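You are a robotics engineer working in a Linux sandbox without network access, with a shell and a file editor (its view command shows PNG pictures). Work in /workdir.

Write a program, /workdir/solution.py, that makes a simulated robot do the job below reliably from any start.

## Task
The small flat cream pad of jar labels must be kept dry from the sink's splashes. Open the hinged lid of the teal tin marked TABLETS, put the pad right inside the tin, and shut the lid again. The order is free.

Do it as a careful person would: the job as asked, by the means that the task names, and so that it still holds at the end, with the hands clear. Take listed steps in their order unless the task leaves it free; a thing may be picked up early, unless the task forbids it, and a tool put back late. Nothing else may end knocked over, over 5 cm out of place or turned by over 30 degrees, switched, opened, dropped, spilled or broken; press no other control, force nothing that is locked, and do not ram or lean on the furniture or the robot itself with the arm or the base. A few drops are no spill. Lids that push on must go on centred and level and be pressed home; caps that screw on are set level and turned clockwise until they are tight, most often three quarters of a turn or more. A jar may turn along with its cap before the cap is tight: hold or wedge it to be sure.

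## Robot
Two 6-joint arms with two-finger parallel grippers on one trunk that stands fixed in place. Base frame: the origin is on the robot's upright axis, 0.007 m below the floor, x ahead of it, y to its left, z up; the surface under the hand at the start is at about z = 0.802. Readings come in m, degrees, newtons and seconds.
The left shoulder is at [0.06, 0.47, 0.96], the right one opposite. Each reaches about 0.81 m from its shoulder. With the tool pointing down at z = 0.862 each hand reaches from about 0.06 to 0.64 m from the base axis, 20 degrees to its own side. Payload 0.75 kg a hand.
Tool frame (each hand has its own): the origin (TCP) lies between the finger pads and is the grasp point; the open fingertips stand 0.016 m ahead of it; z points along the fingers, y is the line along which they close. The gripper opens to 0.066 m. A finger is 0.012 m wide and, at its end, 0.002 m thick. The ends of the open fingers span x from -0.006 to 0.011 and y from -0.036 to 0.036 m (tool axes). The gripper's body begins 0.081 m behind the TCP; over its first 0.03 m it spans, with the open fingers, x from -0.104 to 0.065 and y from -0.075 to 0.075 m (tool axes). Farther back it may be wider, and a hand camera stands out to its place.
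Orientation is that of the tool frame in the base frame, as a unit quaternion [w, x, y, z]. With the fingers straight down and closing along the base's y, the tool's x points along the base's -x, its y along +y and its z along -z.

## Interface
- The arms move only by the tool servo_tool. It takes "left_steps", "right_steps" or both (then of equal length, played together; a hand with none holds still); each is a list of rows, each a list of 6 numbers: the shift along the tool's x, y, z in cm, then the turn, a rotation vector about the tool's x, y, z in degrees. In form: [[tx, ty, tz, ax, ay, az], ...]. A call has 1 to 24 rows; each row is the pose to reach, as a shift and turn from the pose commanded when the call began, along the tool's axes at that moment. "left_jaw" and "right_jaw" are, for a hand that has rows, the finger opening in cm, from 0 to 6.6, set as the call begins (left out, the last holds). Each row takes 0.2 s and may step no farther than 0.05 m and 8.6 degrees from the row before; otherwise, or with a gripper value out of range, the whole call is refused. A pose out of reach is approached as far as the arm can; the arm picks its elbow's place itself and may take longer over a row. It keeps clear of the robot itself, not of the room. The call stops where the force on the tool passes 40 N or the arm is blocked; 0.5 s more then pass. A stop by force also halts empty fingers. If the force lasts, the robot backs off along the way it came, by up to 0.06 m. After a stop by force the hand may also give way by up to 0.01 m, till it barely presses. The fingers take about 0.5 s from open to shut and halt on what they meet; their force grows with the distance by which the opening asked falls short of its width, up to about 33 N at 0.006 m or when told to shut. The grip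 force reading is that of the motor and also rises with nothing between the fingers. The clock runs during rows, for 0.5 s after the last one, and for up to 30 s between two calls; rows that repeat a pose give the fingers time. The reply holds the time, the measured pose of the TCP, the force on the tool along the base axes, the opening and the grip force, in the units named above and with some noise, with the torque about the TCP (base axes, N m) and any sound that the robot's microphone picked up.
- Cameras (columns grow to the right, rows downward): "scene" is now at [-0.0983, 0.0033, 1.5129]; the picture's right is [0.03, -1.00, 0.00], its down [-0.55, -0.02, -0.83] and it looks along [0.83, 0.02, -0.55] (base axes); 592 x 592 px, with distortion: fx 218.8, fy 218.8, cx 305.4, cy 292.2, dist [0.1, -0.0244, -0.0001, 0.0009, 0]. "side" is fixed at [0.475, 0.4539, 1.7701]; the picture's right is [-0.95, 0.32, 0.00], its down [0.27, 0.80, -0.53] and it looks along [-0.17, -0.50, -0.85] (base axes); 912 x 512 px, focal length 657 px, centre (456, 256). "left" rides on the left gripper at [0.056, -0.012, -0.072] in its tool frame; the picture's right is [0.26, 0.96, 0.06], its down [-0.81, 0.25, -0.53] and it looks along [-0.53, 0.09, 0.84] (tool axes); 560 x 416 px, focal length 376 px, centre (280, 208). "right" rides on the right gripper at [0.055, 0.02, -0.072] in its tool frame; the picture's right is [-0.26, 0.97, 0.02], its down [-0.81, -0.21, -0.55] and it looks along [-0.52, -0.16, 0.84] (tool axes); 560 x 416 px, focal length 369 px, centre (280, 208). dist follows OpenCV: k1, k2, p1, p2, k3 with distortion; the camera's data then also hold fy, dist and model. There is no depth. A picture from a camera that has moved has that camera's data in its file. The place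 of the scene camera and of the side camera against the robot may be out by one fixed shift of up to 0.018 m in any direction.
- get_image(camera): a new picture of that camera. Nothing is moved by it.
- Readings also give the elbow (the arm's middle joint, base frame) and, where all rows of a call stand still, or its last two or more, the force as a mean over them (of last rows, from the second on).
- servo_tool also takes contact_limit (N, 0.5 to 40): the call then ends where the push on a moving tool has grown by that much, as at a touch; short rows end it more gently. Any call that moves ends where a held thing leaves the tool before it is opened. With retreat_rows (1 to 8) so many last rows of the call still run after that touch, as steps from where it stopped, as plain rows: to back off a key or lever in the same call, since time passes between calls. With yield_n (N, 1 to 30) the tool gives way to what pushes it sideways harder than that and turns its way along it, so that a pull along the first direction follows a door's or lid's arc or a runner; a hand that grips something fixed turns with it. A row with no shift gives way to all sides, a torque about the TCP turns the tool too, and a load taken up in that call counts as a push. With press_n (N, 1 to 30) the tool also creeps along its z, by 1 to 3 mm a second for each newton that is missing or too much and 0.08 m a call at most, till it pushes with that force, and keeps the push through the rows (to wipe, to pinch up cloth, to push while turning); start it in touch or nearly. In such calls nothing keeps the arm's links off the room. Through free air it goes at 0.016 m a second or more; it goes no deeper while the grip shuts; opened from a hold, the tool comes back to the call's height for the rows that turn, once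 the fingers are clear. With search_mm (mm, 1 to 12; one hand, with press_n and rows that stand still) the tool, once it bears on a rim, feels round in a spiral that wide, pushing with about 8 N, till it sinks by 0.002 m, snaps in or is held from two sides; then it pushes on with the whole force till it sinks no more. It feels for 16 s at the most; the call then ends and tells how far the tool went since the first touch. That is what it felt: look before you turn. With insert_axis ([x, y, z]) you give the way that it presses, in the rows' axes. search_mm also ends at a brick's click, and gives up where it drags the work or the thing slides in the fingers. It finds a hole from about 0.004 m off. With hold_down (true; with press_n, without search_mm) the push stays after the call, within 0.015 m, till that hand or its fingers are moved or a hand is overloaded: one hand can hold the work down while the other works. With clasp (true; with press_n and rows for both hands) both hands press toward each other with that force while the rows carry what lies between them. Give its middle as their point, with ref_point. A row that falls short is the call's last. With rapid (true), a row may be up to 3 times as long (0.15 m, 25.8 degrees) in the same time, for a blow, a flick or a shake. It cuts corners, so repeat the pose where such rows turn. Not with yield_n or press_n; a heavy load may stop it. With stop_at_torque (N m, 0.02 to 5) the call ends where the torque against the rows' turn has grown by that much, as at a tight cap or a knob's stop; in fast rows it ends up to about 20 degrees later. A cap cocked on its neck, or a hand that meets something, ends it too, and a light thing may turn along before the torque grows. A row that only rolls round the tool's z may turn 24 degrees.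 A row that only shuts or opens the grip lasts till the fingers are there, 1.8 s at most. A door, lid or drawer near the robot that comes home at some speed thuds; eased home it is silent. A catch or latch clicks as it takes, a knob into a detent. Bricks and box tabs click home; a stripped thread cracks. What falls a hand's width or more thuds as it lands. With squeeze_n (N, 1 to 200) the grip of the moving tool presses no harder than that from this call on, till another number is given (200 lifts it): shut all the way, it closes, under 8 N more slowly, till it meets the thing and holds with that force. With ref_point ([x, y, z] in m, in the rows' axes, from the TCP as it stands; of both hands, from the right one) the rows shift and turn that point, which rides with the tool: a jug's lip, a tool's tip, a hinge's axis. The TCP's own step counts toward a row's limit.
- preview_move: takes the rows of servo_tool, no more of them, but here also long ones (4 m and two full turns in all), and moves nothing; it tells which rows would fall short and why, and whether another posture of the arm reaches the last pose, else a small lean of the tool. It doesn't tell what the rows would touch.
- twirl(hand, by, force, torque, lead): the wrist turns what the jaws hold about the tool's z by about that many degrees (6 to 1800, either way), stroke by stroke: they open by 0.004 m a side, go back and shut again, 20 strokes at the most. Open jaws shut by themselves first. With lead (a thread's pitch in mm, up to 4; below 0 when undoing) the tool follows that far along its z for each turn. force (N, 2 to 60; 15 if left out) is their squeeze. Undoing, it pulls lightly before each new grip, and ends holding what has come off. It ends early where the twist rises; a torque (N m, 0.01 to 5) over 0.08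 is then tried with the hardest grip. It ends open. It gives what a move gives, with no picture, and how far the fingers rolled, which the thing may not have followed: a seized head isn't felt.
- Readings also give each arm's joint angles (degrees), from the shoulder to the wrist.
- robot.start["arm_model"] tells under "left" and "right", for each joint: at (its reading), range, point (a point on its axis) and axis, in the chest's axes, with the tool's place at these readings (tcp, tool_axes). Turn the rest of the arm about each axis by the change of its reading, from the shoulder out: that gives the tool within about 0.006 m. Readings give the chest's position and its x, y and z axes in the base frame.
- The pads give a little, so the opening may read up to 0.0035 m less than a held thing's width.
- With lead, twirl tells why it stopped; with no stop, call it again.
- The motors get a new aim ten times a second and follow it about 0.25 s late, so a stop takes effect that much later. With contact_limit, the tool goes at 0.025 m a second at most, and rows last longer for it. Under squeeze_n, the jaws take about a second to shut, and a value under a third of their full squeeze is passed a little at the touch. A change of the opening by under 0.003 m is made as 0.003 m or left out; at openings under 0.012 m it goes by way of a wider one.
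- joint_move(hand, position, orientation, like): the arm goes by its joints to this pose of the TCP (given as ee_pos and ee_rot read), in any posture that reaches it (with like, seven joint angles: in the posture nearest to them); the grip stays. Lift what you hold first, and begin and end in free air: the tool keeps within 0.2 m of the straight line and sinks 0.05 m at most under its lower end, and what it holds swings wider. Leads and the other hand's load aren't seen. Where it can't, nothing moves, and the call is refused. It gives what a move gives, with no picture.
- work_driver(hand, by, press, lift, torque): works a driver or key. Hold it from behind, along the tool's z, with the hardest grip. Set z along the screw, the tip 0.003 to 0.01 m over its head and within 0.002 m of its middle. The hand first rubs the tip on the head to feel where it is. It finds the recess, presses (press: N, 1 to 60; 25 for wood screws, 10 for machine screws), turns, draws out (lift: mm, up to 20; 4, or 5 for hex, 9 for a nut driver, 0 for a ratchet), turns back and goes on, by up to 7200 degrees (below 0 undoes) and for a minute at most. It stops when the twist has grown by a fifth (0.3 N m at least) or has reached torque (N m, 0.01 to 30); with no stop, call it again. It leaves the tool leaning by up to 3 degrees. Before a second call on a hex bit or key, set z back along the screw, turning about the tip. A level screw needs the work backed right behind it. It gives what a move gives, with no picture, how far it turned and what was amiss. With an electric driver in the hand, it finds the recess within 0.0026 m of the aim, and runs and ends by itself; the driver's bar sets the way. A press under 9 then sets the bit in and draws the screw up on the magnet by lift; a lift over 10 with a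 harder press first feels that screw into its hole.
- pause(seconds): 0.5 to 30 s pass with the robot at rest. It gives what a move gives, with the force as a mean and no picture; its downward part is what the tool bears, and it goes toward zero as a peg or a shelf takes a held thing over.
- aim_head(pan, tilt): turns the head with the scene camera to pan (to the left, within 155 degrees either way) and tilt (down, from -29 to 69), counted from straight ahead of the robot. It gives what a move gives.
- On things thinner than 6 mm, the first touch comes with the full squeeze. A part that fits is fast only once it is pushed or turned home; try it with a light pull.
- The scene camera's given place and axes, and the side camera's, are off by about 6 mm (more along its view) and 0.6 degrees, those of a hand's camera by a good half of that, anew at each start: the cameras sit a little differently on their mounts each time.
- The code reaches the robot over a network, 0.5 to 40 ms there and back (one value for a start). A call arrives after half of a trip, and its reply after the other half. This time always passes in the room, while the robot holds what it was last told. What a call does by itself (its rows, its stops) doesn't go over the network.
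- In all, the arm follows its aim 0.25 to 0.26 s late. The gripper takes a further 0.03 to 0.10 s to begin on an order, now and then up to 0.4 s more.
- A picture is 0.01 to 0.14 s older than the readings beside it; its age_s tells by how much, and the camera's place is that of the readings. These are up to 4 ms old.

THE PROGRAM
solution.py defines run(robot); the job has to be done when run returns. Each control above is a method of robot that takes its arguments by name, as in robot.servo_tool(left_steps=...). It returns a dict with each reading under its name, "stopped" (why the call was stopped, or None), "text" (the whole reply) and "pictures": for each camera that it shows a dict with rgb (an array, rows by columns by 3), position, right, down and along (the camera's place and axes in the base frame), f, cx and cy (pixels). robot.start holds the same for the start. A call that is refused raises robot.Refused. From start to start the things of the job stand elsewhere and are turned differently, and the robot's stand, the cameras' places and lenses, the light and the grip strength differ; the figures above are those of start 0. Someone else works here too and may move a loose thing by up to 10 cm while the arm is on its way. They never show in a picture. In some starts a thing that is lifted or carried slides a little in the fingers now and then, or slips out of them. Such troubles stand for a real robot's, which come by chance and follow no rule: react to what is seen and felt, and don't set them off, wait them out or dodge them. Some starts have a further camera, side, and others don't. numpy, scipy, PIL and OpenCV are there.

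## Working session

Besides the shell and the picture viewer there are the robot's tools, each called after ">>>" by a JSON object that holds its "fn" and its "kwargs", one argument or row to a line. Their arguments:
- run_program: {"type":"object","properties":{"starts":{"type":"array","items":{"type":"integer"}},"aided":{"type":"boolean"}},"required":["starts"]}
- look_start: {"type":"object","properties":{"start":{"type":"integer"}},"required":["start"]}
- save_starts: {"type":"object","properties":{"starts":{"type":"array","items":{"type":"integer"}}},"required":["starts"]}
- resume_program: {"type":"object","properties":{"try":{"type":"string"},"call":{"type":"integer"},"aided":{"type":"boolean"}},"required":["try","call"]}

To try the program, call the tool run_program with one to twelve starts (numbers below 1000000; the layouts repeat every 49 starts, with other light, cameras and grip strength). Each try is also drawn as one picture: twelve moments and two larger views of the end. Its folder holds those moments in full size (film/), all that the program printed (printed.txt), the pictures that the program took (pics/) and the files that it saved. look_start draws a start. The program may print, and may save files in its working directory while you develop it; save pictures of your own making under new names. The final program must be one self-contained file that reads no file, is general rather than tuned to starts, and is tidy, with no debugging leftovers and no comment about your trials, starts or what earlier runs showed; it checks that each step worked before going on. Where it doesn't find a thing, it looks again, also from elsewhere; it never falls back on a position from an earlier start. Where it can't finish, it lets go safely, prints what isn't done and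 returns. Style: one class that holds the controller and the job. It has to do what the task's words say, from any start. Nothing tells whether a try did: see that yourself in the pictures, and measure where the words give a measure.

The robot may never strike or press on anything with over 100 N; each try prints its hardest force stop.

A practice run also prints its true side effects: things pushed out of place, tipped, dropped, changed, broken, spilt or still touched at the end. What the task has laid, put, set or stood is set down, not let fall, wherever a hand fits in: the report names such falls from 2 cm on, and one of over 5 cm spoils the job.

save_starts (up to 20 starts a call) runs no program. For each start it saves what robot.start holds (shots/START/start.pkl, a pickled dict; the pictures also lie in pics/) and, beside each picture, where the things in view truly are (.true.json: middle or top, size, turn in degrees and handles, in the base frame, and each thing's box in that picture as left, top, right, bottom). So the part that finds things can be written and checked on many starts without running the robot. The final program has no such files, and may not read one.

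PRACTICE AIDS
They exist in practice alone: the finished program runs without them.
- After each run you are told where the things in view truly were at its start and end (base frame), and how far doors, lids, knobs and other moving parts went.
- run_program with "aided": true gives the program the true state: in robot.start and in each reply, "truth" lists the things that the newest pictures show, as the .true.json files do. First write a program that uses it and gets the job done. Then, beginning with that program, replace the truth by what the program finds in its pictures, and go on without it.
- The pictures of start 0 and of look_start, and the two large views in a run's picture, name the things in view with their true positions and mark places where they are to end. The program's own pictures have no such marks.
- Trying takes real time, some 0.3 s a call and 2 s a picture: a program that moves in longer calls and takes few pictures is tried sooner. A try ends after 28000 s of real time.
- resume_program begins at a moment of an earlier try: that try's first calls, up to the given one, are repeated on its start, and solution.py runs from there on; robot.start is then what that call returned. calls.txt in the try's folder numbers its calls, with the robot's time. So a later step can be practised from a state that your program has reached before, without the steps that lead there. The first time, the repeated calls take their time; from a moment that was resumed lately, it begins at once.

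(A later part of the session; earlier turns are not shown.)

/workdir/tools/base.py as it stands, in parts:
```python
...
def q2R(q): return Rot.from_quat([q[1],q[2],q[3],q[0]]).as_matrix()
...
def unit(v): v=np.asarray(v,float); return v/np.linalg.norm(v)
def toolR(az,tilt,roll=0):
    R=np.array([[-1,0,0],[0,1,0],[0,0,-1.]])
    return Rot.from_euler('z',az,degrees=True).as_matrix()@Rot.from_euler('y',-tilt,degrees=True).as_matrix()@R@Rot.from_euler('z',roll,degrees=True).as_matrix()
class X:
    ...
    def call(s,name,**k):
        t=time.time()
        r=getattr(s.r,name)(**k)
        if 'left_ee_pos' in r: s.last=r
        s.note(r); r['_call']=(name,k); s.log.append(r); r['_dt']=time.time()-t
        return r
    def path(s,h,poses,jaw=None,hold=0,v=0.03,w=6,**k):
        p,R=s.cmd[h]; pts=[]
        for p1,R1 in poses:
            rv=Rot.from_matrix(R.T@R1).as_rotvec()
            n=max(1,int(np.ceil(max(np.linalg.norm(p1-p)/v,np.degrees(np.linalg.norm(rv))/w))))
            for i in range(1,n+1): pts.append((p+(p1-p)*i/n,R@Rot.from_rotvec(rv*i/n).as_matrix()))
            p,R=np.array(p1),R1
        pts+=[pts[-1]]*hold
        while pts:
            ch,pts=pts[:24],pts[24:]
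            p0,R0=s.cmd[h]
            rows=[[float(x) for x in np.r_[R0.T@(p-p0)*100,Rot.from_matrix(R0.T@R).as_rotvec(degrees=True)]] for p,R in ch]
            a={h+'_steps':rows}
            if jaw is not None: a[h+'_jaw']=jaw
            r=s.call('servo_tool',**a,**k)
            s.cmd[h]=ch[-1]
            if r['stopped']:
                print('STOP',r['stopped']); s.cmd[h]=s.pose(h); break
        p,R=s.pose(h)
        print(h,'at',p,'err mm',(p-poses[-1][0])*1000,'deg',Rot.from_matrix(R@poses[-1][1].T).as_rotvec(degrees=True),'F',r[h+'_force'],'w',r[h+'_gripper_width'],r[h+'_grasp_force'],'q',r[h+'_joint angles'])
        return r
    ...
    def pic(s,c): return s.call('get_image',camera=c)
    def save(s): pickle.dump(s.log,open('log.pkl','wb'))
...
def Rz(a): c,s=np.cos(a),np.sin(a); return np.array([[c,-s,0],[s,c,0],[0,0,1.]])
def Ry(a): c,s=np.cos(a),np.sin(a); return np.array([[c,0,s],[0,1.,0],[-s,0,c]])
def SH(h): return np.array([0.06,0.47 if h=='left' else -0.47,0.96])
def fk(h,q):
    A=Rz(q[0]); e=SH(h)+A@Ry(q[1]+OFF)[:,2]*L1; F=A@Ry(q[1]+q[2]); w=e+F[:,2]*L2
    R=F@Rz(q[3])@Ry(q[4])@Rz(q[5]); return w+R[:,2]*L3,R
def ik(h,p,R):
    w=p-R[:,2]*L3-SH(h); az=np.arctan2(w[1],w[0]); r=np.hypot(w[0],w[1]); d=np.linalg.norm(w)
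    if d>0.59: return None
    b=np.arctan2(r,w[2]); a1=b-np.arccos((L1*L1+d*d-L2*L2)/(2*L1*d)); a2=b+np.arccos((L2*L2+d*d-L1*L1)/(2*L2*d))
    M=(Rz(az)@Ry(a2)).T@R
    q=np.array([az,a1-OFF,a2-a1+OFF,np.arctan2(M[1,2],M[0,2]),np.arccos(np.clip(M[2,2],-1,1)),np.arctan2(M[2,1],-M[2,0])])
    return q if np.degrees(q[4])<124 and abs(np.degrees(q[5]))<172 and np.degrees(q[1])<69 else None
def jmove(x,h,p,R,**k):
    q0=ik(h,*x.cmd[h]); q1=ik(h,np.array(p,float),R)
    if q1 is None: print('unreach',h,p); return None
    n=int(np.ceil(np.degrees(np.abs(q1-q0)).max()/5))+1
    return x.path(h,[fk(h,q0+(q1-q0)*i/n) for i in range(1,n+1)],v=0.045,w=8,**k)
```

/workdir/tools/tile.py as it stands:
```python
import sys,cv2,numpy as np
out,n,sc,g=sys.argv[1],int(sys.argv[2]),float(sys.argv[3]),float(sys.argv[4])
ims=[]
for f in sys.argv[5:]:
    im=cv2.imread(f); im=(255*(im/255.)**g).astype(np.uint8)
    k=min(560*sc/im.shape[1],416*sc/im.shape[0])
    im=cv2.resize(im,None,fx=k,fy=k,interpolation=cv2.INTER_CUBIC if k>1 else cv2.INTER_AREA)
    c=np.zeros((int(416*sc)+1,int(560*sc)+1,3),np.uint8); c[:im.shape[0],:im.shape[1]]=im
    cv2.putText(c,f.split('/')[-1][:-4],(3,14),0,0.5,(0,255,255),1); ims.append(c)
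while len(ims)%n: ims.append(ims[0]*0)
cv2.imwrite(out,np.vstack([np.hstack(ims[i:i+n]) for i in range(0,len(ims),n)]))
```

```bash
cd /workdir; cat > /tmp/a.py <<'E'
exec(open('tools/base.py').read())
def meas(r,h):
    a=np.array(r[h+'_joint angles'])[[0,1,3,4,5,6]]
    return a*([-1,1,1,-1,1,-1] if h=='left' else 1)
import sys
for s in (4,7):
  L=pickle.load(open(f'runs/005_start{s}/log.pkl','rb'))
  cmd={h:(np.array(L[0][h+'_ee_pos']),q2R(L[0][h+'_ee_rot'])) for h in('left','right')}
  for r in L[1:]:
    n,k=r['_call']
    if n!='servo_tool': continue
    h='left' if 'left_steps' in k else 'right'
    p0,R0=cmd[h]; qs=[]
    for row in [[0]*6]+k[h+'_steps']:
        cmd[h]=(p0+R0@np.array(row[:3])/100,R0@Rot.from_rotvec(row[3:],degrees=True).as_matrix()); qs.append(ik(h,*cmd[h]))
    if qs[-1] is None or qs[0] is None: continue
    m=meas(r,h)
    np.set_printoptions(precision=1,formatter={'float':'{:6.1f}'.format})
    print(h[0],'q',m,'dq',np.degrees(qs[-1]-qs[0]),'err',m-np.degrees(qs[-1]),'fk',(fk(h,np.radians(m))[0]-r[h+'_ee_pos'])*1000,len(qs)-1)
E
python3 /tmp/a.py; P=runs/005_start7/pics; python3 tools/tile.py v/a.png 4 0.85 0.8 $(ls $P/*_left.png $P/*_right.png | grep -v 000_ | head -20)
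```

```text
l q [ -13.9  -26.7   96.5   -0.6  110.5  -14.0] dq [  44.8  -44.4   55.1    0.1  -11.5   44.8] err [   0.8    0.6   -0.2   -0.6   -0.1    0.7] fk [   0.2    0.1    0.2] 13
r q [  14.2  -26.4   96.4   -0.1  110.3   14.3] dq [  14.8   -7.9    5.6    0.0    1.9   14.8] err [  -0.5    0.9   -0.3   -0.1   -0.3   -0.4] fk [   0.4   -0.1    0.1] 4
l q [ -29.0  -16.7  107.2   -1.0   58.7    0.8] dq [ -15.1   11.1   10.9   -0.0  -52.1   14.7] err [   0.9   -0.5   -0.4   -1.0    0.2    0.8] fk [   0.4   -0.1    0.5] 13
l q [ -29.5   -4.4  111.4   -1.0   42.2    0.9] dq [  -0.0   12.1    4.4    0.0  -16.6   -0.0] err [   0.4   -0.4   -0.7   -1.0    0.2    0.9] fk [   0.6   -0.2    0.3] 6
l q [ -47.4   -4.5  123.1   51.6   37.4  -78.3] dq [ -17.6   -1.4   11.5   51.7   -4.3  -78.1] err [   0.1    1.0   -0.5   -0.1   -0.2   -0.2] fk [   0.6   -0.4   -0.1] 18
l q [ -49.1   -7.4  123.6   49.3   40.4   -6.6] dq [  -1.9   -3.1    0.4   -2.1    3.1   71.6] err [   0.3    1.2   -0.4   -0.2   -0.3   -0.1] fk [   0.3   -0.2   -0.5] 17
l q [ -37.3  -11.3  123.7   21.1   31.7  107.8] dq [  12.1   -3.7   -0.2  -27.9   -9.0  114.3] err [   0.1    1.0   -0.1   -0.5    0.0   -0.0] fk [   0.1    0.2    0.1] 24
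l q [ -37.3  -11.3  123.7   21.1   31.7  107.8] dq [   0.0    0.0    0.0    0.0    0.0    0.0] err [   0.1    1.0   -0.1   -0.5    0.0   -0.0] fk [   0.2    0.2    0.2] 1
l q [ -35.7   -9.3  116.9   14.2   39.9   -7.3] dq [   1.4    3.6   -7.5   -6.6    8.7 -115.9] err [   0.2   -0.6    0.6   -0.8   -0.4    0.8] fk [   0.1   -0.0   -0.5] 24
l q [ -34.7   -6.7  111.6    9.5   45.9  -89.3] dq [   1.0    2.6   -5.3   -4.7    6.1  -82.1] err [   0.2   -0.6    0.7   -0.8   -0.6    0.9] fk [   0.5   -0.4    0.5] 18
l q [ -29.5   -2.1   94.8   -0.9   67.2    0.7] dq [   5.0    4.4  -16.9  -10.3   21.1   90.2] err [   0.4   -0.4    0.7   -0.9   -0.4    0.7] fk [   0.2   -0.3   -0.2] 21
l q [ -58.6   28.2   65.4   31.2   52.4  -47.0] dq [ -29.0   30.2  -28.8   31.6  -16.1  -47.6] err [   0.2   -0.3    0.1   -0.4    0.9    0.6] fk [   0.5   -0.2   -0.1] 12
l q [ -59.7   27.9   66.5   31.6   53.1   21.8] dq [  -1.0   -2.8    1.9    0.2    1.3   69.6] err [   0.1    2.2   -0.7   -0.2    0.3   -0.2] fk [   0.7    0.0   -1.0] 16
l q [ -52.8   26.3   66.2   11.5   51.6  121.8] dq [   7.1   -1.4   -1.3  -20.0   -1.5   99.6] err [  -0.1    2.0    0.4   -0.2    0.3    0.2] fk [   0.5    0.1   -1.1] 22
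l q [ -20.7  -17.8   91.4    1.4   99.7    9.8] dq [  31.4  -42.7   25.5   -9.7   49.1 -112.8] err [   0.6    0.6    0.0   -0.6   -0.7    1.0] fk [   0.5   -0.3    0.2] 24
l q [ -13.4  -26.7   96.2   -0.8  110.4  -13.2] dq [   6.5   -8.9    5.3   -2.0   10.2  -23.5] err [   1.3    0.6   -0.5   -0.8   -0.2    1.5] fk [   0.5    0.1    0.1] 5
r q [  44.0   14.9   61.2   -0.4   75.0    0.4] dq [  29.0   42.0  -35.6   -0.0  -36.3  -14.7] err [   0.2    0.2    0.2   -0.4    0.7    0.4] fk [   0.1    0.3   -0.6] 11
r q [  44.0   23.7   63.8   -0.3   62.7    0.2] dq [   0.0    8.9    3.2   -0.0  -12.1   -0.0] err [   0.2    0.2   -0.4   -0.3    0.5    0.2] fk [   0.2    0.1   -0.4] 5
r q [  55.4   19.6   82.4  -35.4   47.5   53.1] dq [  11.7   -6.3   18.8  -35.4  -15.4   53.7] err [  -0.1    2.3   -0.6    0.0    0.7   -0.6] fk [   0.3    0.1   -0.1] 13
r q [  56.6   16.9   83.9  -35.7   48.8  123.7] dq [   1.1   -2.6    1.2    0.1    1.9   70.1] err [   0.0    2.3   -0.3   -0.4    0.1   -0.1] fk [   0.6    0.1   -0.3] 17
r q [  49.1   14.9   83.8  -14.4   46.1  161.4] dq [  -8.0   -1.8   -1.1   22.0   -2.9   37.0] err [   0.5    2.1    0.7   -1.1    0.3    0.6] fk [   0.1    0.1   -0.5] 10
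r q [  48.2   18.0   72.7  -10.8   56.6   46.0] dq [  -0.8    5.0  -10.7    3.2   10.6 -115.3] err [   0.4    0.2    0.3   -0.7    0.2    0.4] fk [   0.2    0.6   -0.4] 24
r q [  47.4   22.3   63.4   -7.8   65.8  -55.2] dq [  -0.7    4.4   -9.4    2.8    9.3 -100.9] err [   0.2    0.1    0.4   -0.5    0.2    0.1] fk [   0.3    0.5    0.5] 22
r q [  15.2  -26.2   96.3   -0.2  110.1   14.5] dq [ -32.4  -49.5   33.6    7.3   45.0   70.1] err [   0.5    1.1   -0.4   -0.2   -0.5   -0.2] fk [   0.4    0.2   -0.0] 16
l q [ -14.6  -26.6   96.2    0.1  111.0  -14.6] dq [ -14.7   -9.6   12.0    0.0   -2.8  -14.6] err [   0.1    0.7   -0.5    0.1    0.4    0.1] fk [   0.2    0.0    0.2] 4
r q [  14.5  -26.7   96.7    0.4  110.5   14.6] dq [ -44.9  -44.2   54.8   -0.1  -11.4  -45.3] err [  -0.2    0.6    0.0    0.4   -0.1   -0.1] fk [   0.0    0.1    0.4] 12
l q [ -46.8   -6.6   97.6    0.8   58.9   -0.6] dq [ -31.8   21.0    1.1    0.0  -52.1   14.7] err [  -0.3   -0.3   -0.2    0.8    0.3   -0.6] fk [   0.2   -0.4    0.1] 13
l q [ -46.8    5.0  100.7    0.8   44.3   -0.4] dq [   0.0   11.7    2.8   -0.0  -14.5    0.0] err [  -0.3   -0.4    0.1    0.8    0.2   -0.4] fk [  -0.1   -0.5   -0.6] 5
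l q [ -61.5    4.6  112.8   48.6   37.5  -72.7] dq [ -15.0   -2.1   12.5   49.1   -7.1  -73.4] err [   0.0    1.3   -0.3   -0.5    0.5    0.7] fk [   0.2   -0.3   -0.8] 17
l q [ -63.3    2.0  113.9   48.7   39.7   -3.6] dq [  -1.6   -3.0    0.8   -1.6    2.5   71.2] err [  -0.2    1.7    0.1    1.2    0.2   -1.4] fk [   0.5   -0.5    0.5] 17
l q [ -53.0   -1.2  113.6   20.8   32.1  109.6] dq [  10.3   -3.1   -0.3  -27.6   -7.6  112.5] err [  -0.2    1.6    0.0    0.9    0.2   -0.7] fk [   0.7   -0.6    0.3] 24
l q [ -53.0   -1.2  113.6   20.7   32.1  109.6] dq [   0.0    0.0    0.0    0.0    0.0    0.0] err [  -0.2    1.6    0.0    0.8    0.2   -0.7] fk [   0.6   -0.7    0.2] 1
l q [ -52.0    0.8  106.1   14.7   41.4   -6.4] dq [   1.2    3.6   -8.1   -6.1    9.5 -116.6] err [  -0.3   -0.0    0.6    0.8    0.0   -0.1] fk [   0.2   -0.1   -0.2] 24
l q [ -51.1    3.3  100.4   10.3   48.1  -89.2] dq [   0.8    2.6   -5.8   -4.3    6.7  -82.6] err [  -0.3   -0.1    0.7    0.7    0.0   -0.3] fk [  -0.2   -0.6   -0.1] 18
l q [ -46.8    8.5   81.7    0.6   70.3   -0.3] dq [   4.3    5.0  -18.3   -9.6   22.1   88.9] err [  -0.3    0.1    0.3    0.6    0.1   -0.3] fk [   0.4   -0.2   -0.4] 20
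l q [ -55.6   23.2   48.2    0.4   79.5    0.1] dq [  -9.0   13.8  -31.9    0.0    8.1   -0.0] err [  -0.1    1.0   -1.3    0.4    1.2    0.1] fk [  -0.2   -0.6    0.2] 9
l q [ -55.8   31.9   50.8    0.6   67.9   -0.1] dq [   0.0    8.8    2.5   -0.0  -11.3    0.0] err [  -0.3    0.9   -1.2    0.6    0.9   -0.1] fk [   0.5    0.0   -0.8] 5
l q [ -66.7   25.6   73.9   33.8   49.5  -50.6] dq [ -11.0   -8.0   22.2   33.4  -18.0  -50.6] err [  -0.2    2.6   -0.3    0.4    0.5   -0.0] fk [   0.4   -0.6   -0.1] 13
l q [ -67.8   22.9   75.7   34.2   50.8   18.5] dq [  -1.0   -2.7    1.5    0.0    1.6   69.7] err [  -0.2    2.6    0.0    0.7    0.2   -0.7] fk [  -0.1   -0.4   -0.5] 16
l q [ -60.3   21.2   74.6   13.0   49.0  120.2] dq [   7.5   -1.6   -1.2  -21.0   -2.2  101.3] err [  -0.2    2.5    0.1    0.5    0.6   -0.2] fk [   0.8   -0.4   -0.3] 23
l q [ -59.6   25.1   61.7    9.8   60.9    3.8] dq [   0.8    6.3  -13.6   -3.1   12.5 -116.7] err [  -0.3    0.0    0.8    0.5    0.0    0.1] fk [   0.0   -0.1   -0.8] 24
l q [ -58.9   30.5   50.3    7.2   70.8  -83.4] dq [   0.6    4.7  -10.2   -2.4    9.4  -87.5] err [  -0.2    0.7   -0.4    0.2    0.5    0.4] fk [   0.2   -0.5    0.0] 19
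l q [ -14.6  -26.2   96.3    0.3  110.1  -14.7] dq [  44.0  -57.1   46.0   -7.0   40.3   69.1] err [   0.1    1.1   -0.4    0.3   -0.5    0.0] fk [   0.3   -0.3    0.1] 15
r q [  47.1   -2.7   83.1    0.2   69.6    0.1] dq [  32.6   25.3  -13.7   -0.0  -41.6  -14.7] err [  -0.2   -0.7    0.2    0.2    0.5    0.1] fk [   0.5    0.3    0.2] 11
r q [  47.1    6.1   88.4    0.2   54.7   -0.2] dq [   0.0    9.2    5.2   -0.0  -14.3    0.0] err [  -0.2   -1.1    0.3    0.2   -0.0   -0.2] fk [   0.4    0.2    0.3] 5
r q [  61.5    4.5  102.4  -40.2   44.1   61.4] dq [  14.2   -4.1   14.6  -40.0  -10.7   61.1] err [  -0.0    1.4   -0.3   -0.2    0.1    0.3] fk [   0.6    0.2    0.1] 15
r q [  62.9    1.8  103.1  -39.3   46.4  130.8] dq [   1.4   -2.6    0.5    0.7    2.6   69.6] err [  -0.1    1.4   -0.1    0.1   -0.2    0.1] fk [   0.0    0.5   -0.3] 16
r q [  53.4   -0.8  102.9  -15.4   41.7  163.8] dq [  -9.7   -2.3   -0.9   24.0   -4.8   33.2] err [   0.2    1.1    0.6   -0.0   -0.1   -0.1] fk [   0.2    0.5    0.9] 9
r q [  52.2    1.4   94.6  -11.3   50.6   48.3] dq [  -1.0    4.1   -8.3    3.8    9.0 -115.9] err [  -0.1   -0.7    0.6    0.2   -0.2    0.3] fk [   0.2    0.2   -0.0] 24
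r q [  51.5    5.1   87.1   -8.2   58.5  -53.5] dq [  -0.9    3.5   -7.2    3.3    7.8 -101.4] err [   0.1   -0.6    0.4   -0.0   -0.1   -0.1] fk [   0.4   -0.2   -0.1] 22
r q [  47.3   13.1   64.4    0.0   82.2   -0.2] dq [  -4.1    8.0  -22.7    8.2   23.7   53.4] err [  -0.0   -0.6    0.4    0.0   -0.1   -0.2] fk [   0.5    0.5   -0.1] 13
r q [  14.1  -27.2   97.2    0.9  109.8   14.0] dq [ -32.6  -41.0   32.7   -0.0   28.3   14.7] err [  -0.6    0.1    0.5    0.9   -0.8   -0.7] fk [   0.3    0.1   -0.1] 10
```

View /workdir/v/a.png

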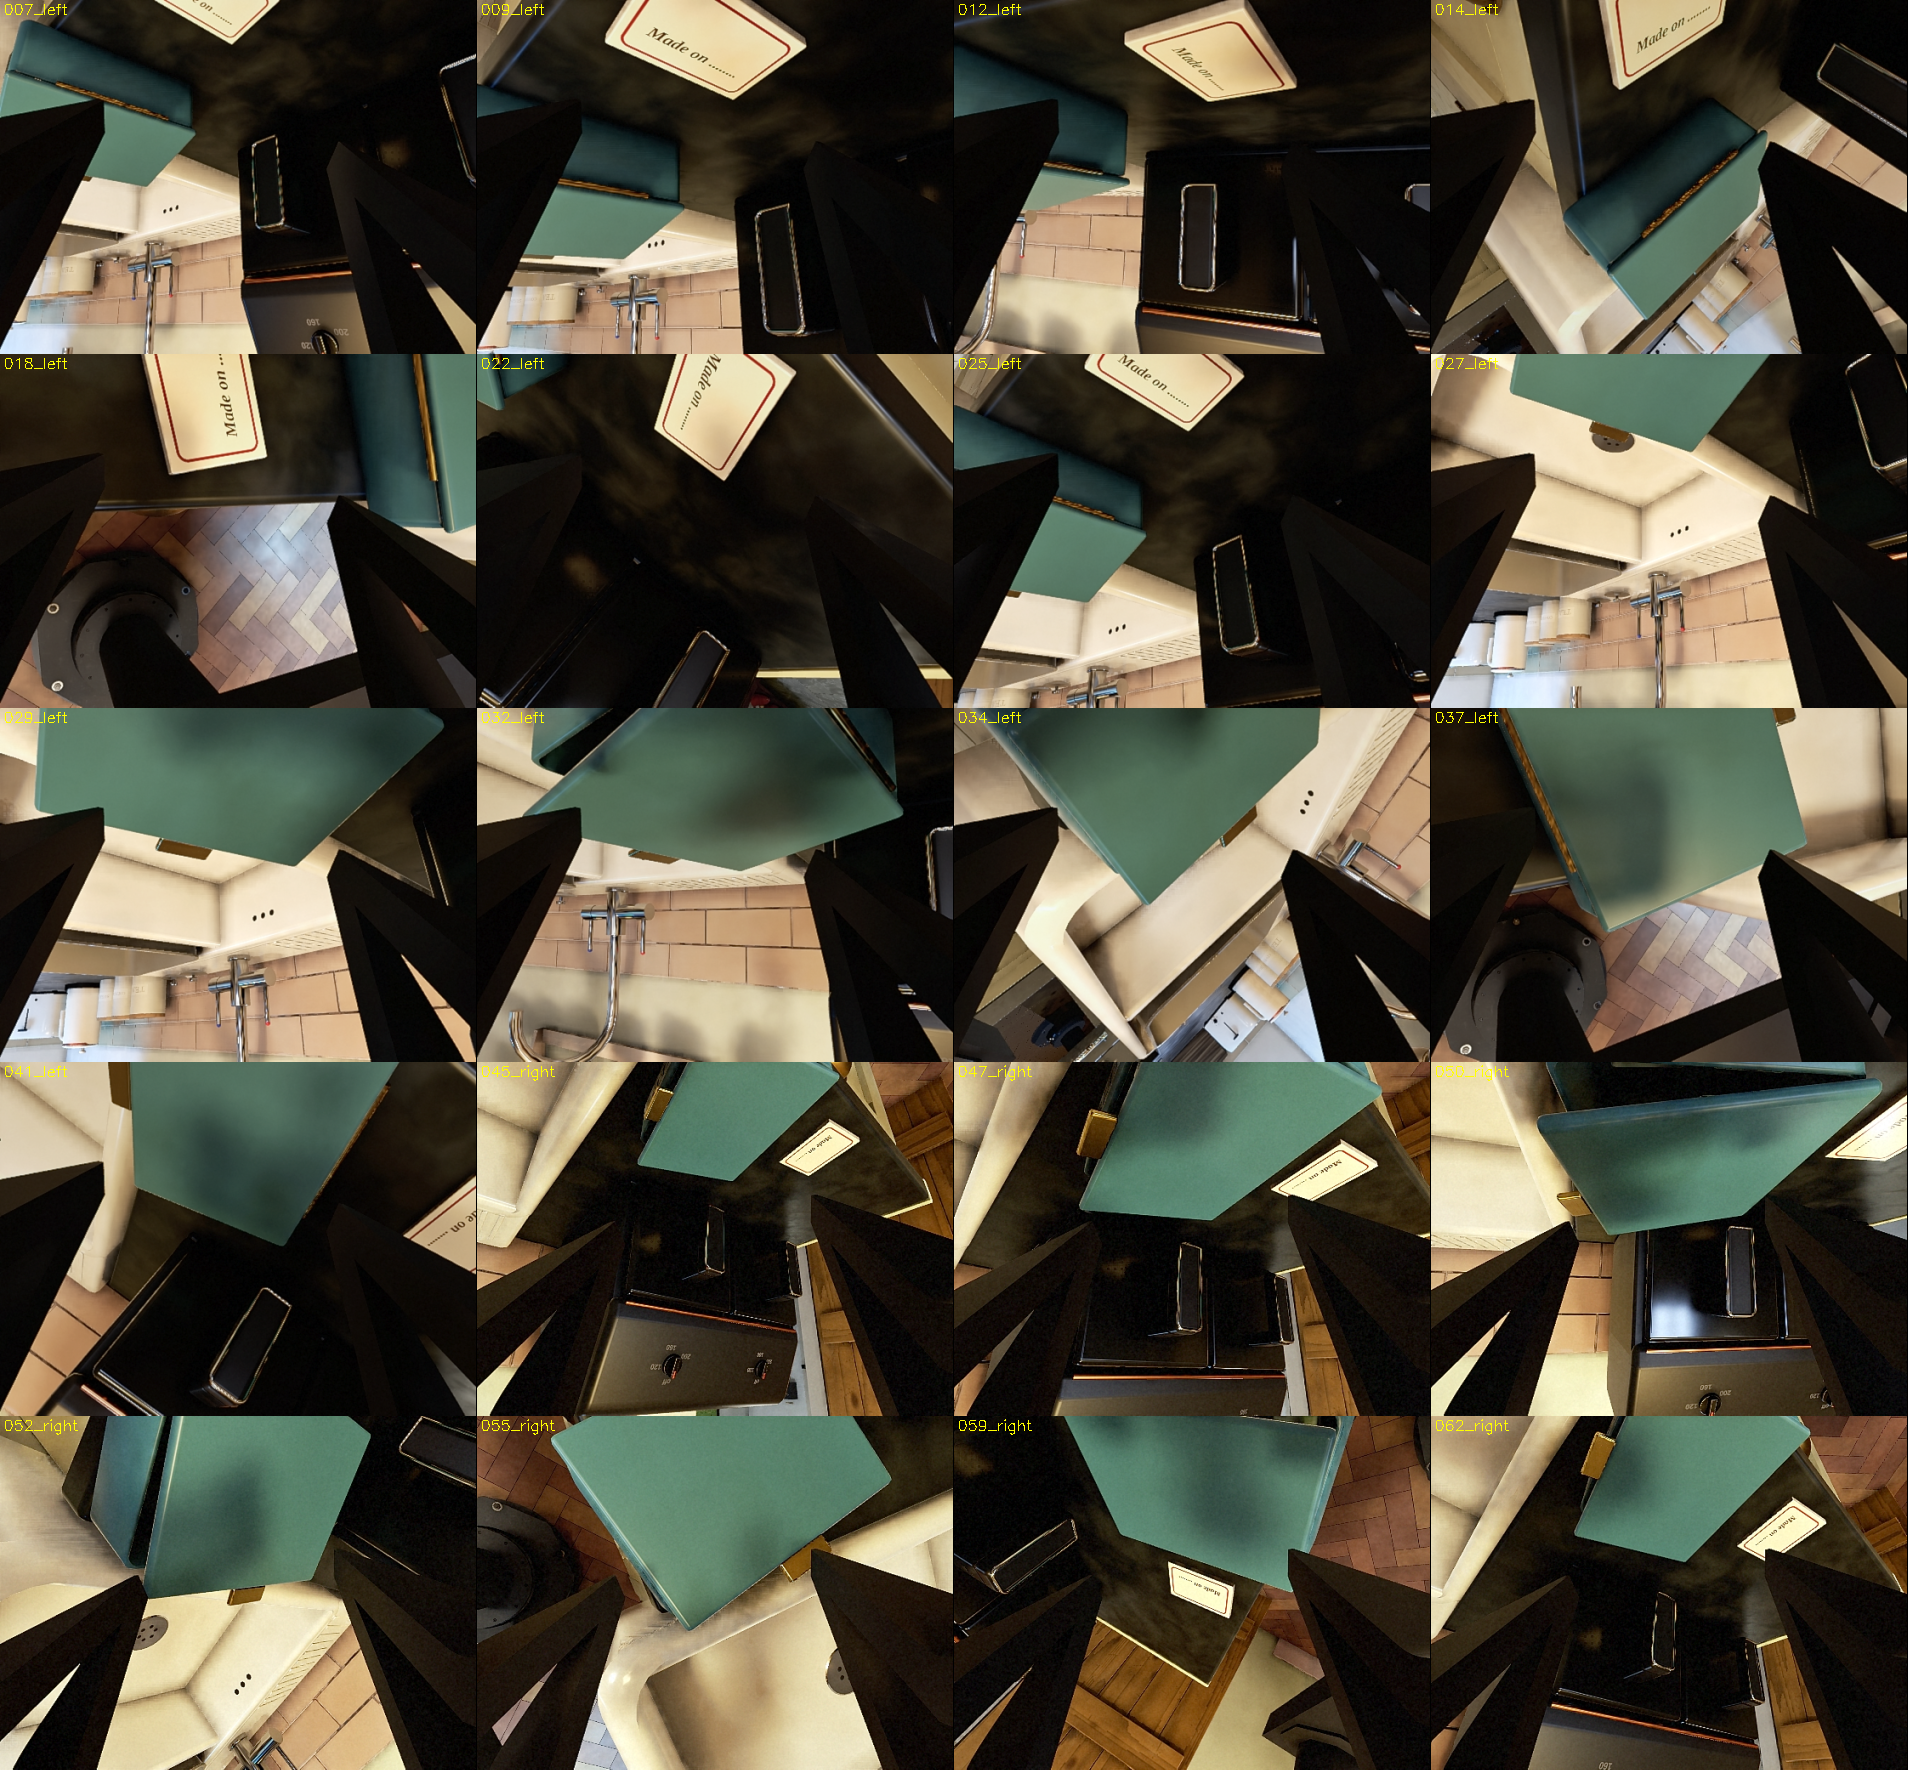

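```bash
cd /workdir; cat > tools/truth.py <<'E'
import pickle,json,glob,os,numpy as np
def truth(s):
    th={}
    for f in glob.glob(f'/workdir/shots/{s}/pics/*.true.json'):
        for t in json.load(open(f))['things']: th[t['name']]=t
    return th
def tin_of(th):
    t=th['tablets tin'];l=th['tablets tin lid']
    return np.array([*t['centre'][:2],t['foot_top_z'][0],np.radians(t['yaw']-90),np.radians(l['now'])])
E
cat > /tmp/a.py <<'E'
exec(open('tools/base.py').read()); exec(open('tools/truth.py').read())
A=[];F=[]
for s in range(49):
    th=truth(s); t=tin_of(th); l=th['tablets tin lid']; R=Rz(t[3])
    c=np.array(th['tablets tin']['centre'])-[0,0,0.025]
    pv=R.T@(l['pivot']-c); 
    A.append(np.r_[pv,Ry(t[4])@R.T@(np.array(l['centre'])-l['pivot']),Ry(t[4])@R.T@(np.array(l['handles'][0])-l['pivot'])])
    if 'left fryer dial' in th and 'right fryer dial' in th:
        a,b=np.array(th['left fryer dial']['pivot']),np.array(th['right fryer dial']['pivot']); m=(a+b)/2; yaw=np.arctan2(*(a-b)[1::-1])-np.pi/2
        Q=Rz(yaw); m0=np.r_[m[:2],c[2]]
        row=[s,*m0,np.degrees(yaw),m[2]-c[2]]
        ex=[ (k,(Q.T@(np.array(th[k].get('handles',[th[k]['centre']])[0])-m0)).round(3)) for k in ('air fryer','left fryer drawer') if k in th]
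        print(np.round(row,3),'tin',(Q.T@(c-m0))[:2].round(3),'pad',(Q.T@(th['pad of jar labels']['centre']-m0))[:2].round(3),ex if s<12 else '')
print(np.mean(A,0)*1000,np.std(A,0)*1000)
E
python3 /tmp/a.py
```

```text
[0.    0.581 0.186 0.917 3.597 0.246] tin [-0.149 -0.132] pad [-0.238  0.073] [('left fryer drawer', array([-0.074,  0.087,  0.09 ]))]
[ 1.     0.659  0.072  0.904 -4.248  0.245] tin [-0.199 -0.158] pad [-0.134  0.07 ] []
[2.    0.555 0.182 0.912 4.574 0.246] tin [-0.192 -0.115] pad [-0.168  0.071] [('air fryer', array([0.13 , 0.   , 0.153])), ('left fryer drawer', array([-0.074,  0.088,  0.09 ]))]
[3.    0.66  0.12  0.909 0.655 0.246] tin [-0.194 -0.173] pad [-0.18   0.114] []
[ 4.     0.63   0.136  0.908 -0.655  0.246] tin [-0.117 -0.176] pad [-0.16   0.096] []
[6.    0.609 0.217 0.907 4.927 0.245] tin [-0.17 -0.16] pad [-0.122 -0.011] []
[7.    0.638 0.126 0.908 0.982 0.245] tin [-0.211 -0.192] pad [-0.216 -0.035] []
[10.     0.601  0.154  0.905 -0.327  0.246] tin [-0.111 -0.171] pad [-0.21  -0.022] []
[11.     0.578  0.154  0.9   -0.327  0.246] tin [-0.131 -0.173] pad [-0.128  0.016] [('air fryer', array([ 0.131, -0.001,  0.153])), ('left fryer drawer', array([-0.075,  0.087,  0.09 ]))]
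[12.     0.644  0.174  0.903  0.327  0.245] tin [-0.181 -0.12 ] pad [-0.248  0.026] 
[13.     0.644  0.118  0.907 -4.574  0.245] tin [-0.215 -0.176] pad [-0.238  0.102] 
[14.     0.643  0.174  0.906 -1.637  0.245] tin [-0.162 -0.173] pad [-0.081  0.024] 
[15.     0.562  0.134  0.907  1.964  0.246] tin [-0.201 -0.15 ] pad [-0.193  0.031] 
[16.     0.636  0.222  0.909  3.27   0.245] tin [-0.163 -0.148] pad [-0.149  0.061] 
[17.     0.568  0.116  0.9   -1.309  0.246] tin [-0.146 -0.137] pad [-0.15   0.123] 
[18.     0.542  0.184  0.915  5.58   0.246] tin [-0.212 -0.159] pad [-0.176  0.136] 
[19.     0.56   0.215  0.903 38.506  0.245] tin [-0.177 -0.11 ] pad [-0.146  0.074] 
[21.     0.584  0.1    0.917 -1.309  0.246] tin [-0.197 -0.109] pad [-0.125  0.015] 
[22.     0.566  0.256  0.916  5.254  0.245] tin [-0.153 -0.177] pad [-0.146 -0.02 ] 
[23.     0.59   0.132  0.907  0.     0.245] tin [-0.201 -0.134] pad [-0.205  0.079] 
[24.     0.579  0.236  0.904  3.27   0.245] tin [-0.159 -0.166] pad [-0.254  0.044] 
[25.     0.592  0.197  0.904  3.617  0.246] tin [-0.206 -0.14 ] pad [-0.193  0.086] 
[26.     0.561  0.154  0.904  0.     0.245] tin [-0.177 -0.094] pad [-0.207  0.144] 
[29.     0.543  0.219  0.909  5.906  0.245] tin [-0.196 -0.133] pad [-0.093  0.111] 
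[30.     0.561  0.046  0.912  4.6    0.245] tin [-0.199 -0.116] pad [-0.142  0.044] 
[31.     0.579  0.244  0.901  6.557  0.245] tin [-0.164 -0.134] pad [-0.177  0.111] 
[32.     0.61   0.205  0.91   6.882  0.245] tin [-0.221 -0.15 ] pad [-0.205 -0.012] 
[33.     0.625  0.069  0.902 -3.289  0.246] tin [-0.19  -0.067] pad [-0.204  0.094] 
[35.     0.602  0.211  0.915  6.557  0.245] tin [-0.153 -0.168] pad [-0.187  0.068] 
[36.     0.587  0.126  0.909 -2.291  0.245] tin [-0.191 -0.099] pad [-0.188  0.135] 
[38.     0.548  0.19   0.912 39.428  0.245] tin [-0.148 -0.161] pad [-0.191 -0.05 ] 
[40.     0.666  0.096  0.906 -1.964  0.246] tin [-0.142 -0.174] pad [-0.22   0.044] 
[42.     0.637  0.192  0.901  4.927  0.246] tin [-0.133 -0.135] pad [-0.09   0.083] 
[45.     0.641  0.132  0.918 -0.655  0.245] tin [-0.162 -0.135] pad [-0.102  0.074] 
[46.     0.578  0.239  0.917  3.945  0.246] tin [-0.119 -0.182] pad [-0.14   0.033] 
[47.     0.604  0.074  0.903 -0.655  0.245] tin [-0.151 -0.165] pad [-0.182  0.053] 
[48.     0.6    0.256  0.908  5.224  0.246] tin [-0.226 -0.097] pad [-0.237  0.121] 
[-57.0411  -0.0067  51.      57.9366   0.0058   2.7669 119.9753  -0.1348   3.051 ] [0.3904 0.424  0.     0.3783 0.4611 0.401  0.4126 0.7254 0.2045]
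```

```bash
cd /workdir; cat tools/base.py - > solution.py <<'E'
def run(robot):
    x=X(robot)
    try:
        tin=np.array(x.truth['tablets tin']['centre'])+[0,0,0.01]; pad=np.array(x.truth['pad of jar labels']['centre'])
        home={'left':([0.25,0.42,1.16],toolR(0,0,0)),'right':([0.25,-0.42,1.16],toolR(0,0,0))}
        rng=np.random.default_rng(int(tin[0]*1e4))
        for h in home:
            x.path(h,[(x.cmd[h][0]+[0,0,-0.0],x.cmd[h][1]),home[h]],v=0.045)
        x.call('aim_head',pan=5,tilt=45); x.pic('scene')
        for h in ('left','right'):
            cam=robot.start['pictures'][h]; p0=np.array(robot.start[h+'_ee_pos']);R0=q2R(robot.start[h+'_ee_rot'])
            c=R0.T@(cam['position']-p0); ray=R0.T@unit(cam['along']-0.2*cam['down'])
            for tg,n in ([(pad,3),(tin,5)] if h=='left' else [(tin,5)]):
                v=tg-SH(h); az=np.degrees(np.arctan2(v[1],v[0])); sg=1 if h=='left' else -1
                k=0
                for it in range(3000):
                    R=toolR(az+sg*rng.uniform(-20,50),rng.uniform(0,55),rng.uniform(-160,160))
                    d=rng.uniform(0.24,0.32) if tg is tin else rng.uniform(0.15,0.22)
                    p=tg-R@(c+ray*d)
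                    q=ik(h,p,R)
                    if q is None or p[2]<(1.06 if tg is tin else 0.99) or p[0]>0.42 or (p-0.1*R[:,2]-0.1*R[:,0])[0]>0.46 or q[4]<0.4: continue
                    jmove(x,h,p,R,hold=1); x.pic(h); k+=1
                    if k==n: break
            jmove(x,h,*home[h])
    finally: x.save()
E
sed -i "s/^        print(h,'at'/        if getattr(s,'verbose',0): print(h,'at'/" solution.py tools/base.py
```

```text
(no output)
```

>>> {"fn": "run_program", "kwargs": {
  "starts": [1,3,8,10,40],
  "aided": true
}}

```text
start 1: the program ran to its end; ended at 95 s after 35 calls; force stops 0; side effects: none; picture: runs/006_start1/film.png
truly, at the start (base frame, m): tablets tin lid middle [0.448, -0.07, 0.958], turned to -0.0 degrees (shut 0.0, open 100.0); pad of jar labels middle [0.53, 0.151, 0.907], turned -88.0 degrees; tablets tin middle [0.448, -0.071, 0.929], turned 123.0 degrees; left fryer dial middle [0.66, 0.159, 1.151], turned to 0.0 degrees (shut 0.0, open 240.0); right fryer dial middle [0.647, -0.016, 1.151], turned to 0.0 degrees (shut 0.0, open 240.0)
truly, at the end (base frame, m): tablets tin lid middle [0.448, -0.07, 0.958], turned to -0.0 degrees (shut 0.0, open 100.0); pad of jar labels middle [0.53, 0.151, 0.907], turned -88.0 degrees; tablets tin middle [0.448, -0.071, 0.929], turned 123.0 degrees
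truly, parts that move: tablets tin lid turns from 0 (shut) to 100 (open) degrees: -0 at the start, -0 to -0 on the way, -0 at the end; left fryer dial turns from 0 (shut) to 240 (open) degrees: 0 at the start, 0 to 0 on the way, 0 at the end; right fryer dial turns from 0 (shut) to 240 (open) degrees: 0 at the start, 0 to 0 on the way, 0 at the end; right fryer drawer slides from 0 (shut) to 200 (open) mm: 0 at the start, 0 to 0 on the way, 0 at the end; left fryer drawer slides from 0 (shut) to 200 (open) mm: 0 at the start, 0 to 0 on the way, 0 at the end

start 3: the program ran to its end; ended at 102 s after 40 calls; force stops 0; side effects: none; picture: runs/006_start3/film.png
truly, at the start (base frame, m): tablets tin lid middle [0.468, -0.055, 0.972], turned to 9.2 degrees (shut 0.0, open 100.0); pad of jar labels middle [0.479, 0.232, 0.912], turned 6.0 degrees; tablets tin middle [0.468, -0.055, 0.934], turned -19.0 degrees; dishwasher tablet middle [0.417, -0.062, 0.921], turned 76.0 degrees; dishwasher tablet middle [0.461, -0.078, 0.921], turned 76.0 degrees; left fryer dial middle [0.654, 0.208, 1.157], turned to 0.0 degrees (shut 0.0, open 240.0); right fryer dial middle [0.657, 0.033, 1.157], turned to 0.0 degrees (shut 0.0, open 240.0)
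truly, at the end (base frame, m): tablets tin lid middle [0.468, -0.055, 0.972], turned to 9.2 degrees (shut 0.0, open 100.0); pad of jar labels middle [0.479, 0.232, 0.912], turned 6.0 degrees; tablets tin middle [0.468, -0.055, 0.934], turned -19.0 degrees
truly, parts that move: tablets tin lid turns from 0 (shut) to 100 (open) degrees: 9.2 at the start, 9.2 to 9.2 on the way, 9.2 at the end; left fryer dial turns from 0 (shut) to 240 (open) degrees: 0 at the start, 0 to 0 on the way, 0 at the end; right fryer dial turns from 0 (shut) to 240 (open) degrees: 0 at the start, 0 to 0 on the way, 0 at the end; left fryer drawer slides from 0 (shut) to 200 (open) mm: 0 at the start, 0 to 0 on the way, 0 at the end; right fryer drawer slides from 0 (shut) to 200 (open) mm: 0 at the start, 0 to 0 on the way, 0 at the end

start 8: the program ran to its end; ended at 66 s after 36 calls; force stops 0; side effects: none; picture: runs/006_start8/film.png
truly, at the start (base frame, m): tablets tin lid middle [0.517, -0.067, 0.968], turned to -0.0 degrees (shut 0.0, open 100.0); pad of jar labels middle [0.524, 0.116, 0.918], turned -106.0 degrees; tablets tin middle [0.516, -0.066, 0.94], turned 54.0 degrees
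truly, at the end (base frame, m): tablets tin lid middle [0.517, -0.067, 0.968], turned to -0.0 degrees (shut 0.0, open 100.0); pad of jar labels middle [0.524, 0.116, 0.918], turned -106.0 degrees; tablets tin middle [0.516, -0.066, 0.94], turned 54.0 degrees
truly, parts that move: tablets tin lid turns from 0 (shut) to 100 (open) degrees: -0 at the start, -0 to -0 on the way, -0 at the end; left fryer drawer slides from 0 (shut) to 200 (open) mm: 0 at the start, 0 to 0 on the way, 0 at the end; left fryer dial turns from 0 (shut) to 240 (open) degrees: 0 at the start, 0 to 0 on the way, 0 at the end; right fryer drawer slides from 0 (shut) to 200 (open) mm: -0 at the start, -0 to -0 on the way, -0 at the end; right fryer dial turns from 0 (shut) to 240 (open) degrees: 0 at the start, 0 to 0 on the way, 0 at the end

start 10: the program ran to its end; ended at 80 s after 36 calls; force stops 0; side effects: none; picture: runs/006_start10/film.png
truly, at the start (base frame, m): tablets tin lid middle [0.49, -0.015, 0.959], turned to -0.0 degrees (shut 0.0, open 100.0); pad of jar labels middle [0.391, 0.134, 0.908], turned 28.0 degrees; tablets tin middle [0.49, -0.016, 0.93], turned -176.0 degrees; left fryer dial middle [0.597, 0.242, 1.153], turned to 0.0 degrees (shut 0.0, open 240.0); right fryer dial middle [0.596, 0.067, 1.153], turned to 0.0 degrees (shut 0.0, open 240.0)
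truly, at the end (base frame, m): tablets tin lid middle [0.49, -0.015, 0.959], turned to -0.0 degrees (shut 0.0, open 100.0); pad of jar labels middle [0.391, 0.134, 0.908], turned 28.0 degrees; tablets tin middle [0.49, -0.016, 0.93], turned -176.0 degrees; left fryer dial middle [0.597, 0.242, 1.153], turned to 0.0 degrees (shut 0.0, open 240.0)
truly, parts that move: tablets tin lid turns from 0 (shut) to 100 (open) degrees: -0 at the start, -0 to -0 on the way, -0 at the end; left fryer dial turns from 0 (shut) to 240 (open) degrees: 0 at the start, 0 to 0 on the way, 0 at the end; right fryer dial turns from 0 (shut) to 240 (open) degrees: 0 at the start, 0 to 0 on the way, 0 at the end; left fryer drawer slides from 0 (shut) to 200 (open) mm: 0 at the start, 0 to 0 on the way, 0 at the end; right fryer drawer slides from 0 (shut) to 200 (open) mm: 0 at the start, 0 to 0 on the way, 0 at the end

start 40: the program ran to its end; ended at 91 s after 39 calls; force stops 0; side effects: none; picture: runs/006_start40/film.png
truly, at the start (base frame, m): tablets tin lid middle [0.519, -0.073, 0.972], turned to 11.9 degrees (shut 0.0, open 100.0); pad of jar labels middle [0.448, 0.148, 0.909], turned -22.0 degrees; tablets tin middle [0.518, -0.073, 0.931], turned -85.0 degrees; dishwasher tablet middle [0.497, -0.121, 0.918], turned 7.0 degrees; dishwasher tablet middle [0.494, -0.075, 0.918], turned 10.0 degrees; dishwasher tablet middle [0.491, -0.029, 0.918], turned 10.0 degrees; dishwasher tablet middle [0.546, -0.119, 0.918], turned 5.0 degrees; dishwasher tablet middle [0.539, -0.022, 0.918], turned 5.0 degrees; left fryer dial middle [0.664, 0.184, 1.154], turned to 0.0 degrees (shut 0.0, open 240.0); right fryer dial middle [0.658, 0.01, 1.154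], turned to 0.0 degrees (shut 0.0, open 240.0)
truly, at the end (base frame, m): tablets tin lid middle [0.519, -0.073, 0.972], turned to 11.9 degrees (shut 0.0, open 100.0); pad of jar labels middle [0.448, 0.148, 0.909], turned -22.0 degrees; tablets tin middle [0.518, -0.073, 0.931], turned -85.0 degrees
truly, parts that move: tablets tin lid turns from 0 (shut) to 100 (open) degrees: 11.9 at the start, 11.9 to 11.9 on the way, 11.9 at the end; left fryer dial turns from 0 (shut) to 240 (open) degrees: 0 at the start, 0 to 0 on the way, 0 at the end; right fryer dial turns from 0 (shut) to 240 (open) degrees: 0 at the start, 0 to 0 on the way, 0 at the end; left fryer drawer slides from 0 (shut) to 200 (open) mm: 0 at the start, 0 to 0 on the way, 0 at the end; right fryer drawer slides from 0 (shut) to 200 (open) mm: 0 at the start, 0 to 0 on the way, 0 at the end
```

```bash
cd /workdir; cat > tools/data.py <<'E'
import glob
def views(pattern):
    for d in sorted(glob.glob(pattern)):
        L=pickle.load(open(d+'/log.pkl','rb')); s=int(d.split('start')[-1].split('_')[0]); last=L[0]
        for i,r in enumerate(L):
            if 'left_ee_pos' in r: last=r
            if i:
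              for c,p in r['pictures'].items():
                if c in('left','right'): yield s,i,c,p,last
def proj(p,X):
    W=np.asarray(X)-p['position']; z=W@p['along']
    return np.stack([p['cx']+p['f']*(W@p['right'])/z,p['cy']+p['f']*(W@p['down'])/z],-1)
def tile(ims,n,sc,out):
    ims=[cv2.resize(i,None,fx=sc,fy=sc,interpolation=cv2.INTER_AREA if sc<1 else cv2.INTER_CUBIC) for i in ims]
    while len(ims)%n: ims.append(ims[0]*0)
    cv2.imwrite(out,np.vstack([np.hstack(ims[i:i+n]) for i in range(0,len(ims),n)]))
E
cat > /tmp/a.py <<'E'
exec(open('tools/base.py').read()); exec(open('tools/truth.py').read()); exec(open('tools/data.py').read())
ims=[]
for k,(s,i,c,p,r) in enumerate(views('runs/006_*')):
    if k%13 not in (4,6,9,11): continue
    th=truth(s);t=tin_of(th); im=p['rgb'][:,:,::-1].copy()
    X=np.array([[0,-.076,.005],[.114,-.076,.005],[.114,.076,.005],[0,.076,.005]])@Ry(-t[4]).T+[-.057,0,.051]
    cv2.polylines(im,[proj(p,X@Rz(t[3]).T+t[:3]).round().astype('i4')],True,(0,0,255))
    cv2.putText(im,f'{s} {i} {c}',(5,20),0,.7,(0,255,255),2); ims.append(im)
tile(ims,5,0.68,'v/a.png')
E
python3 /tmp/a.py
```

```text
(no output)
```

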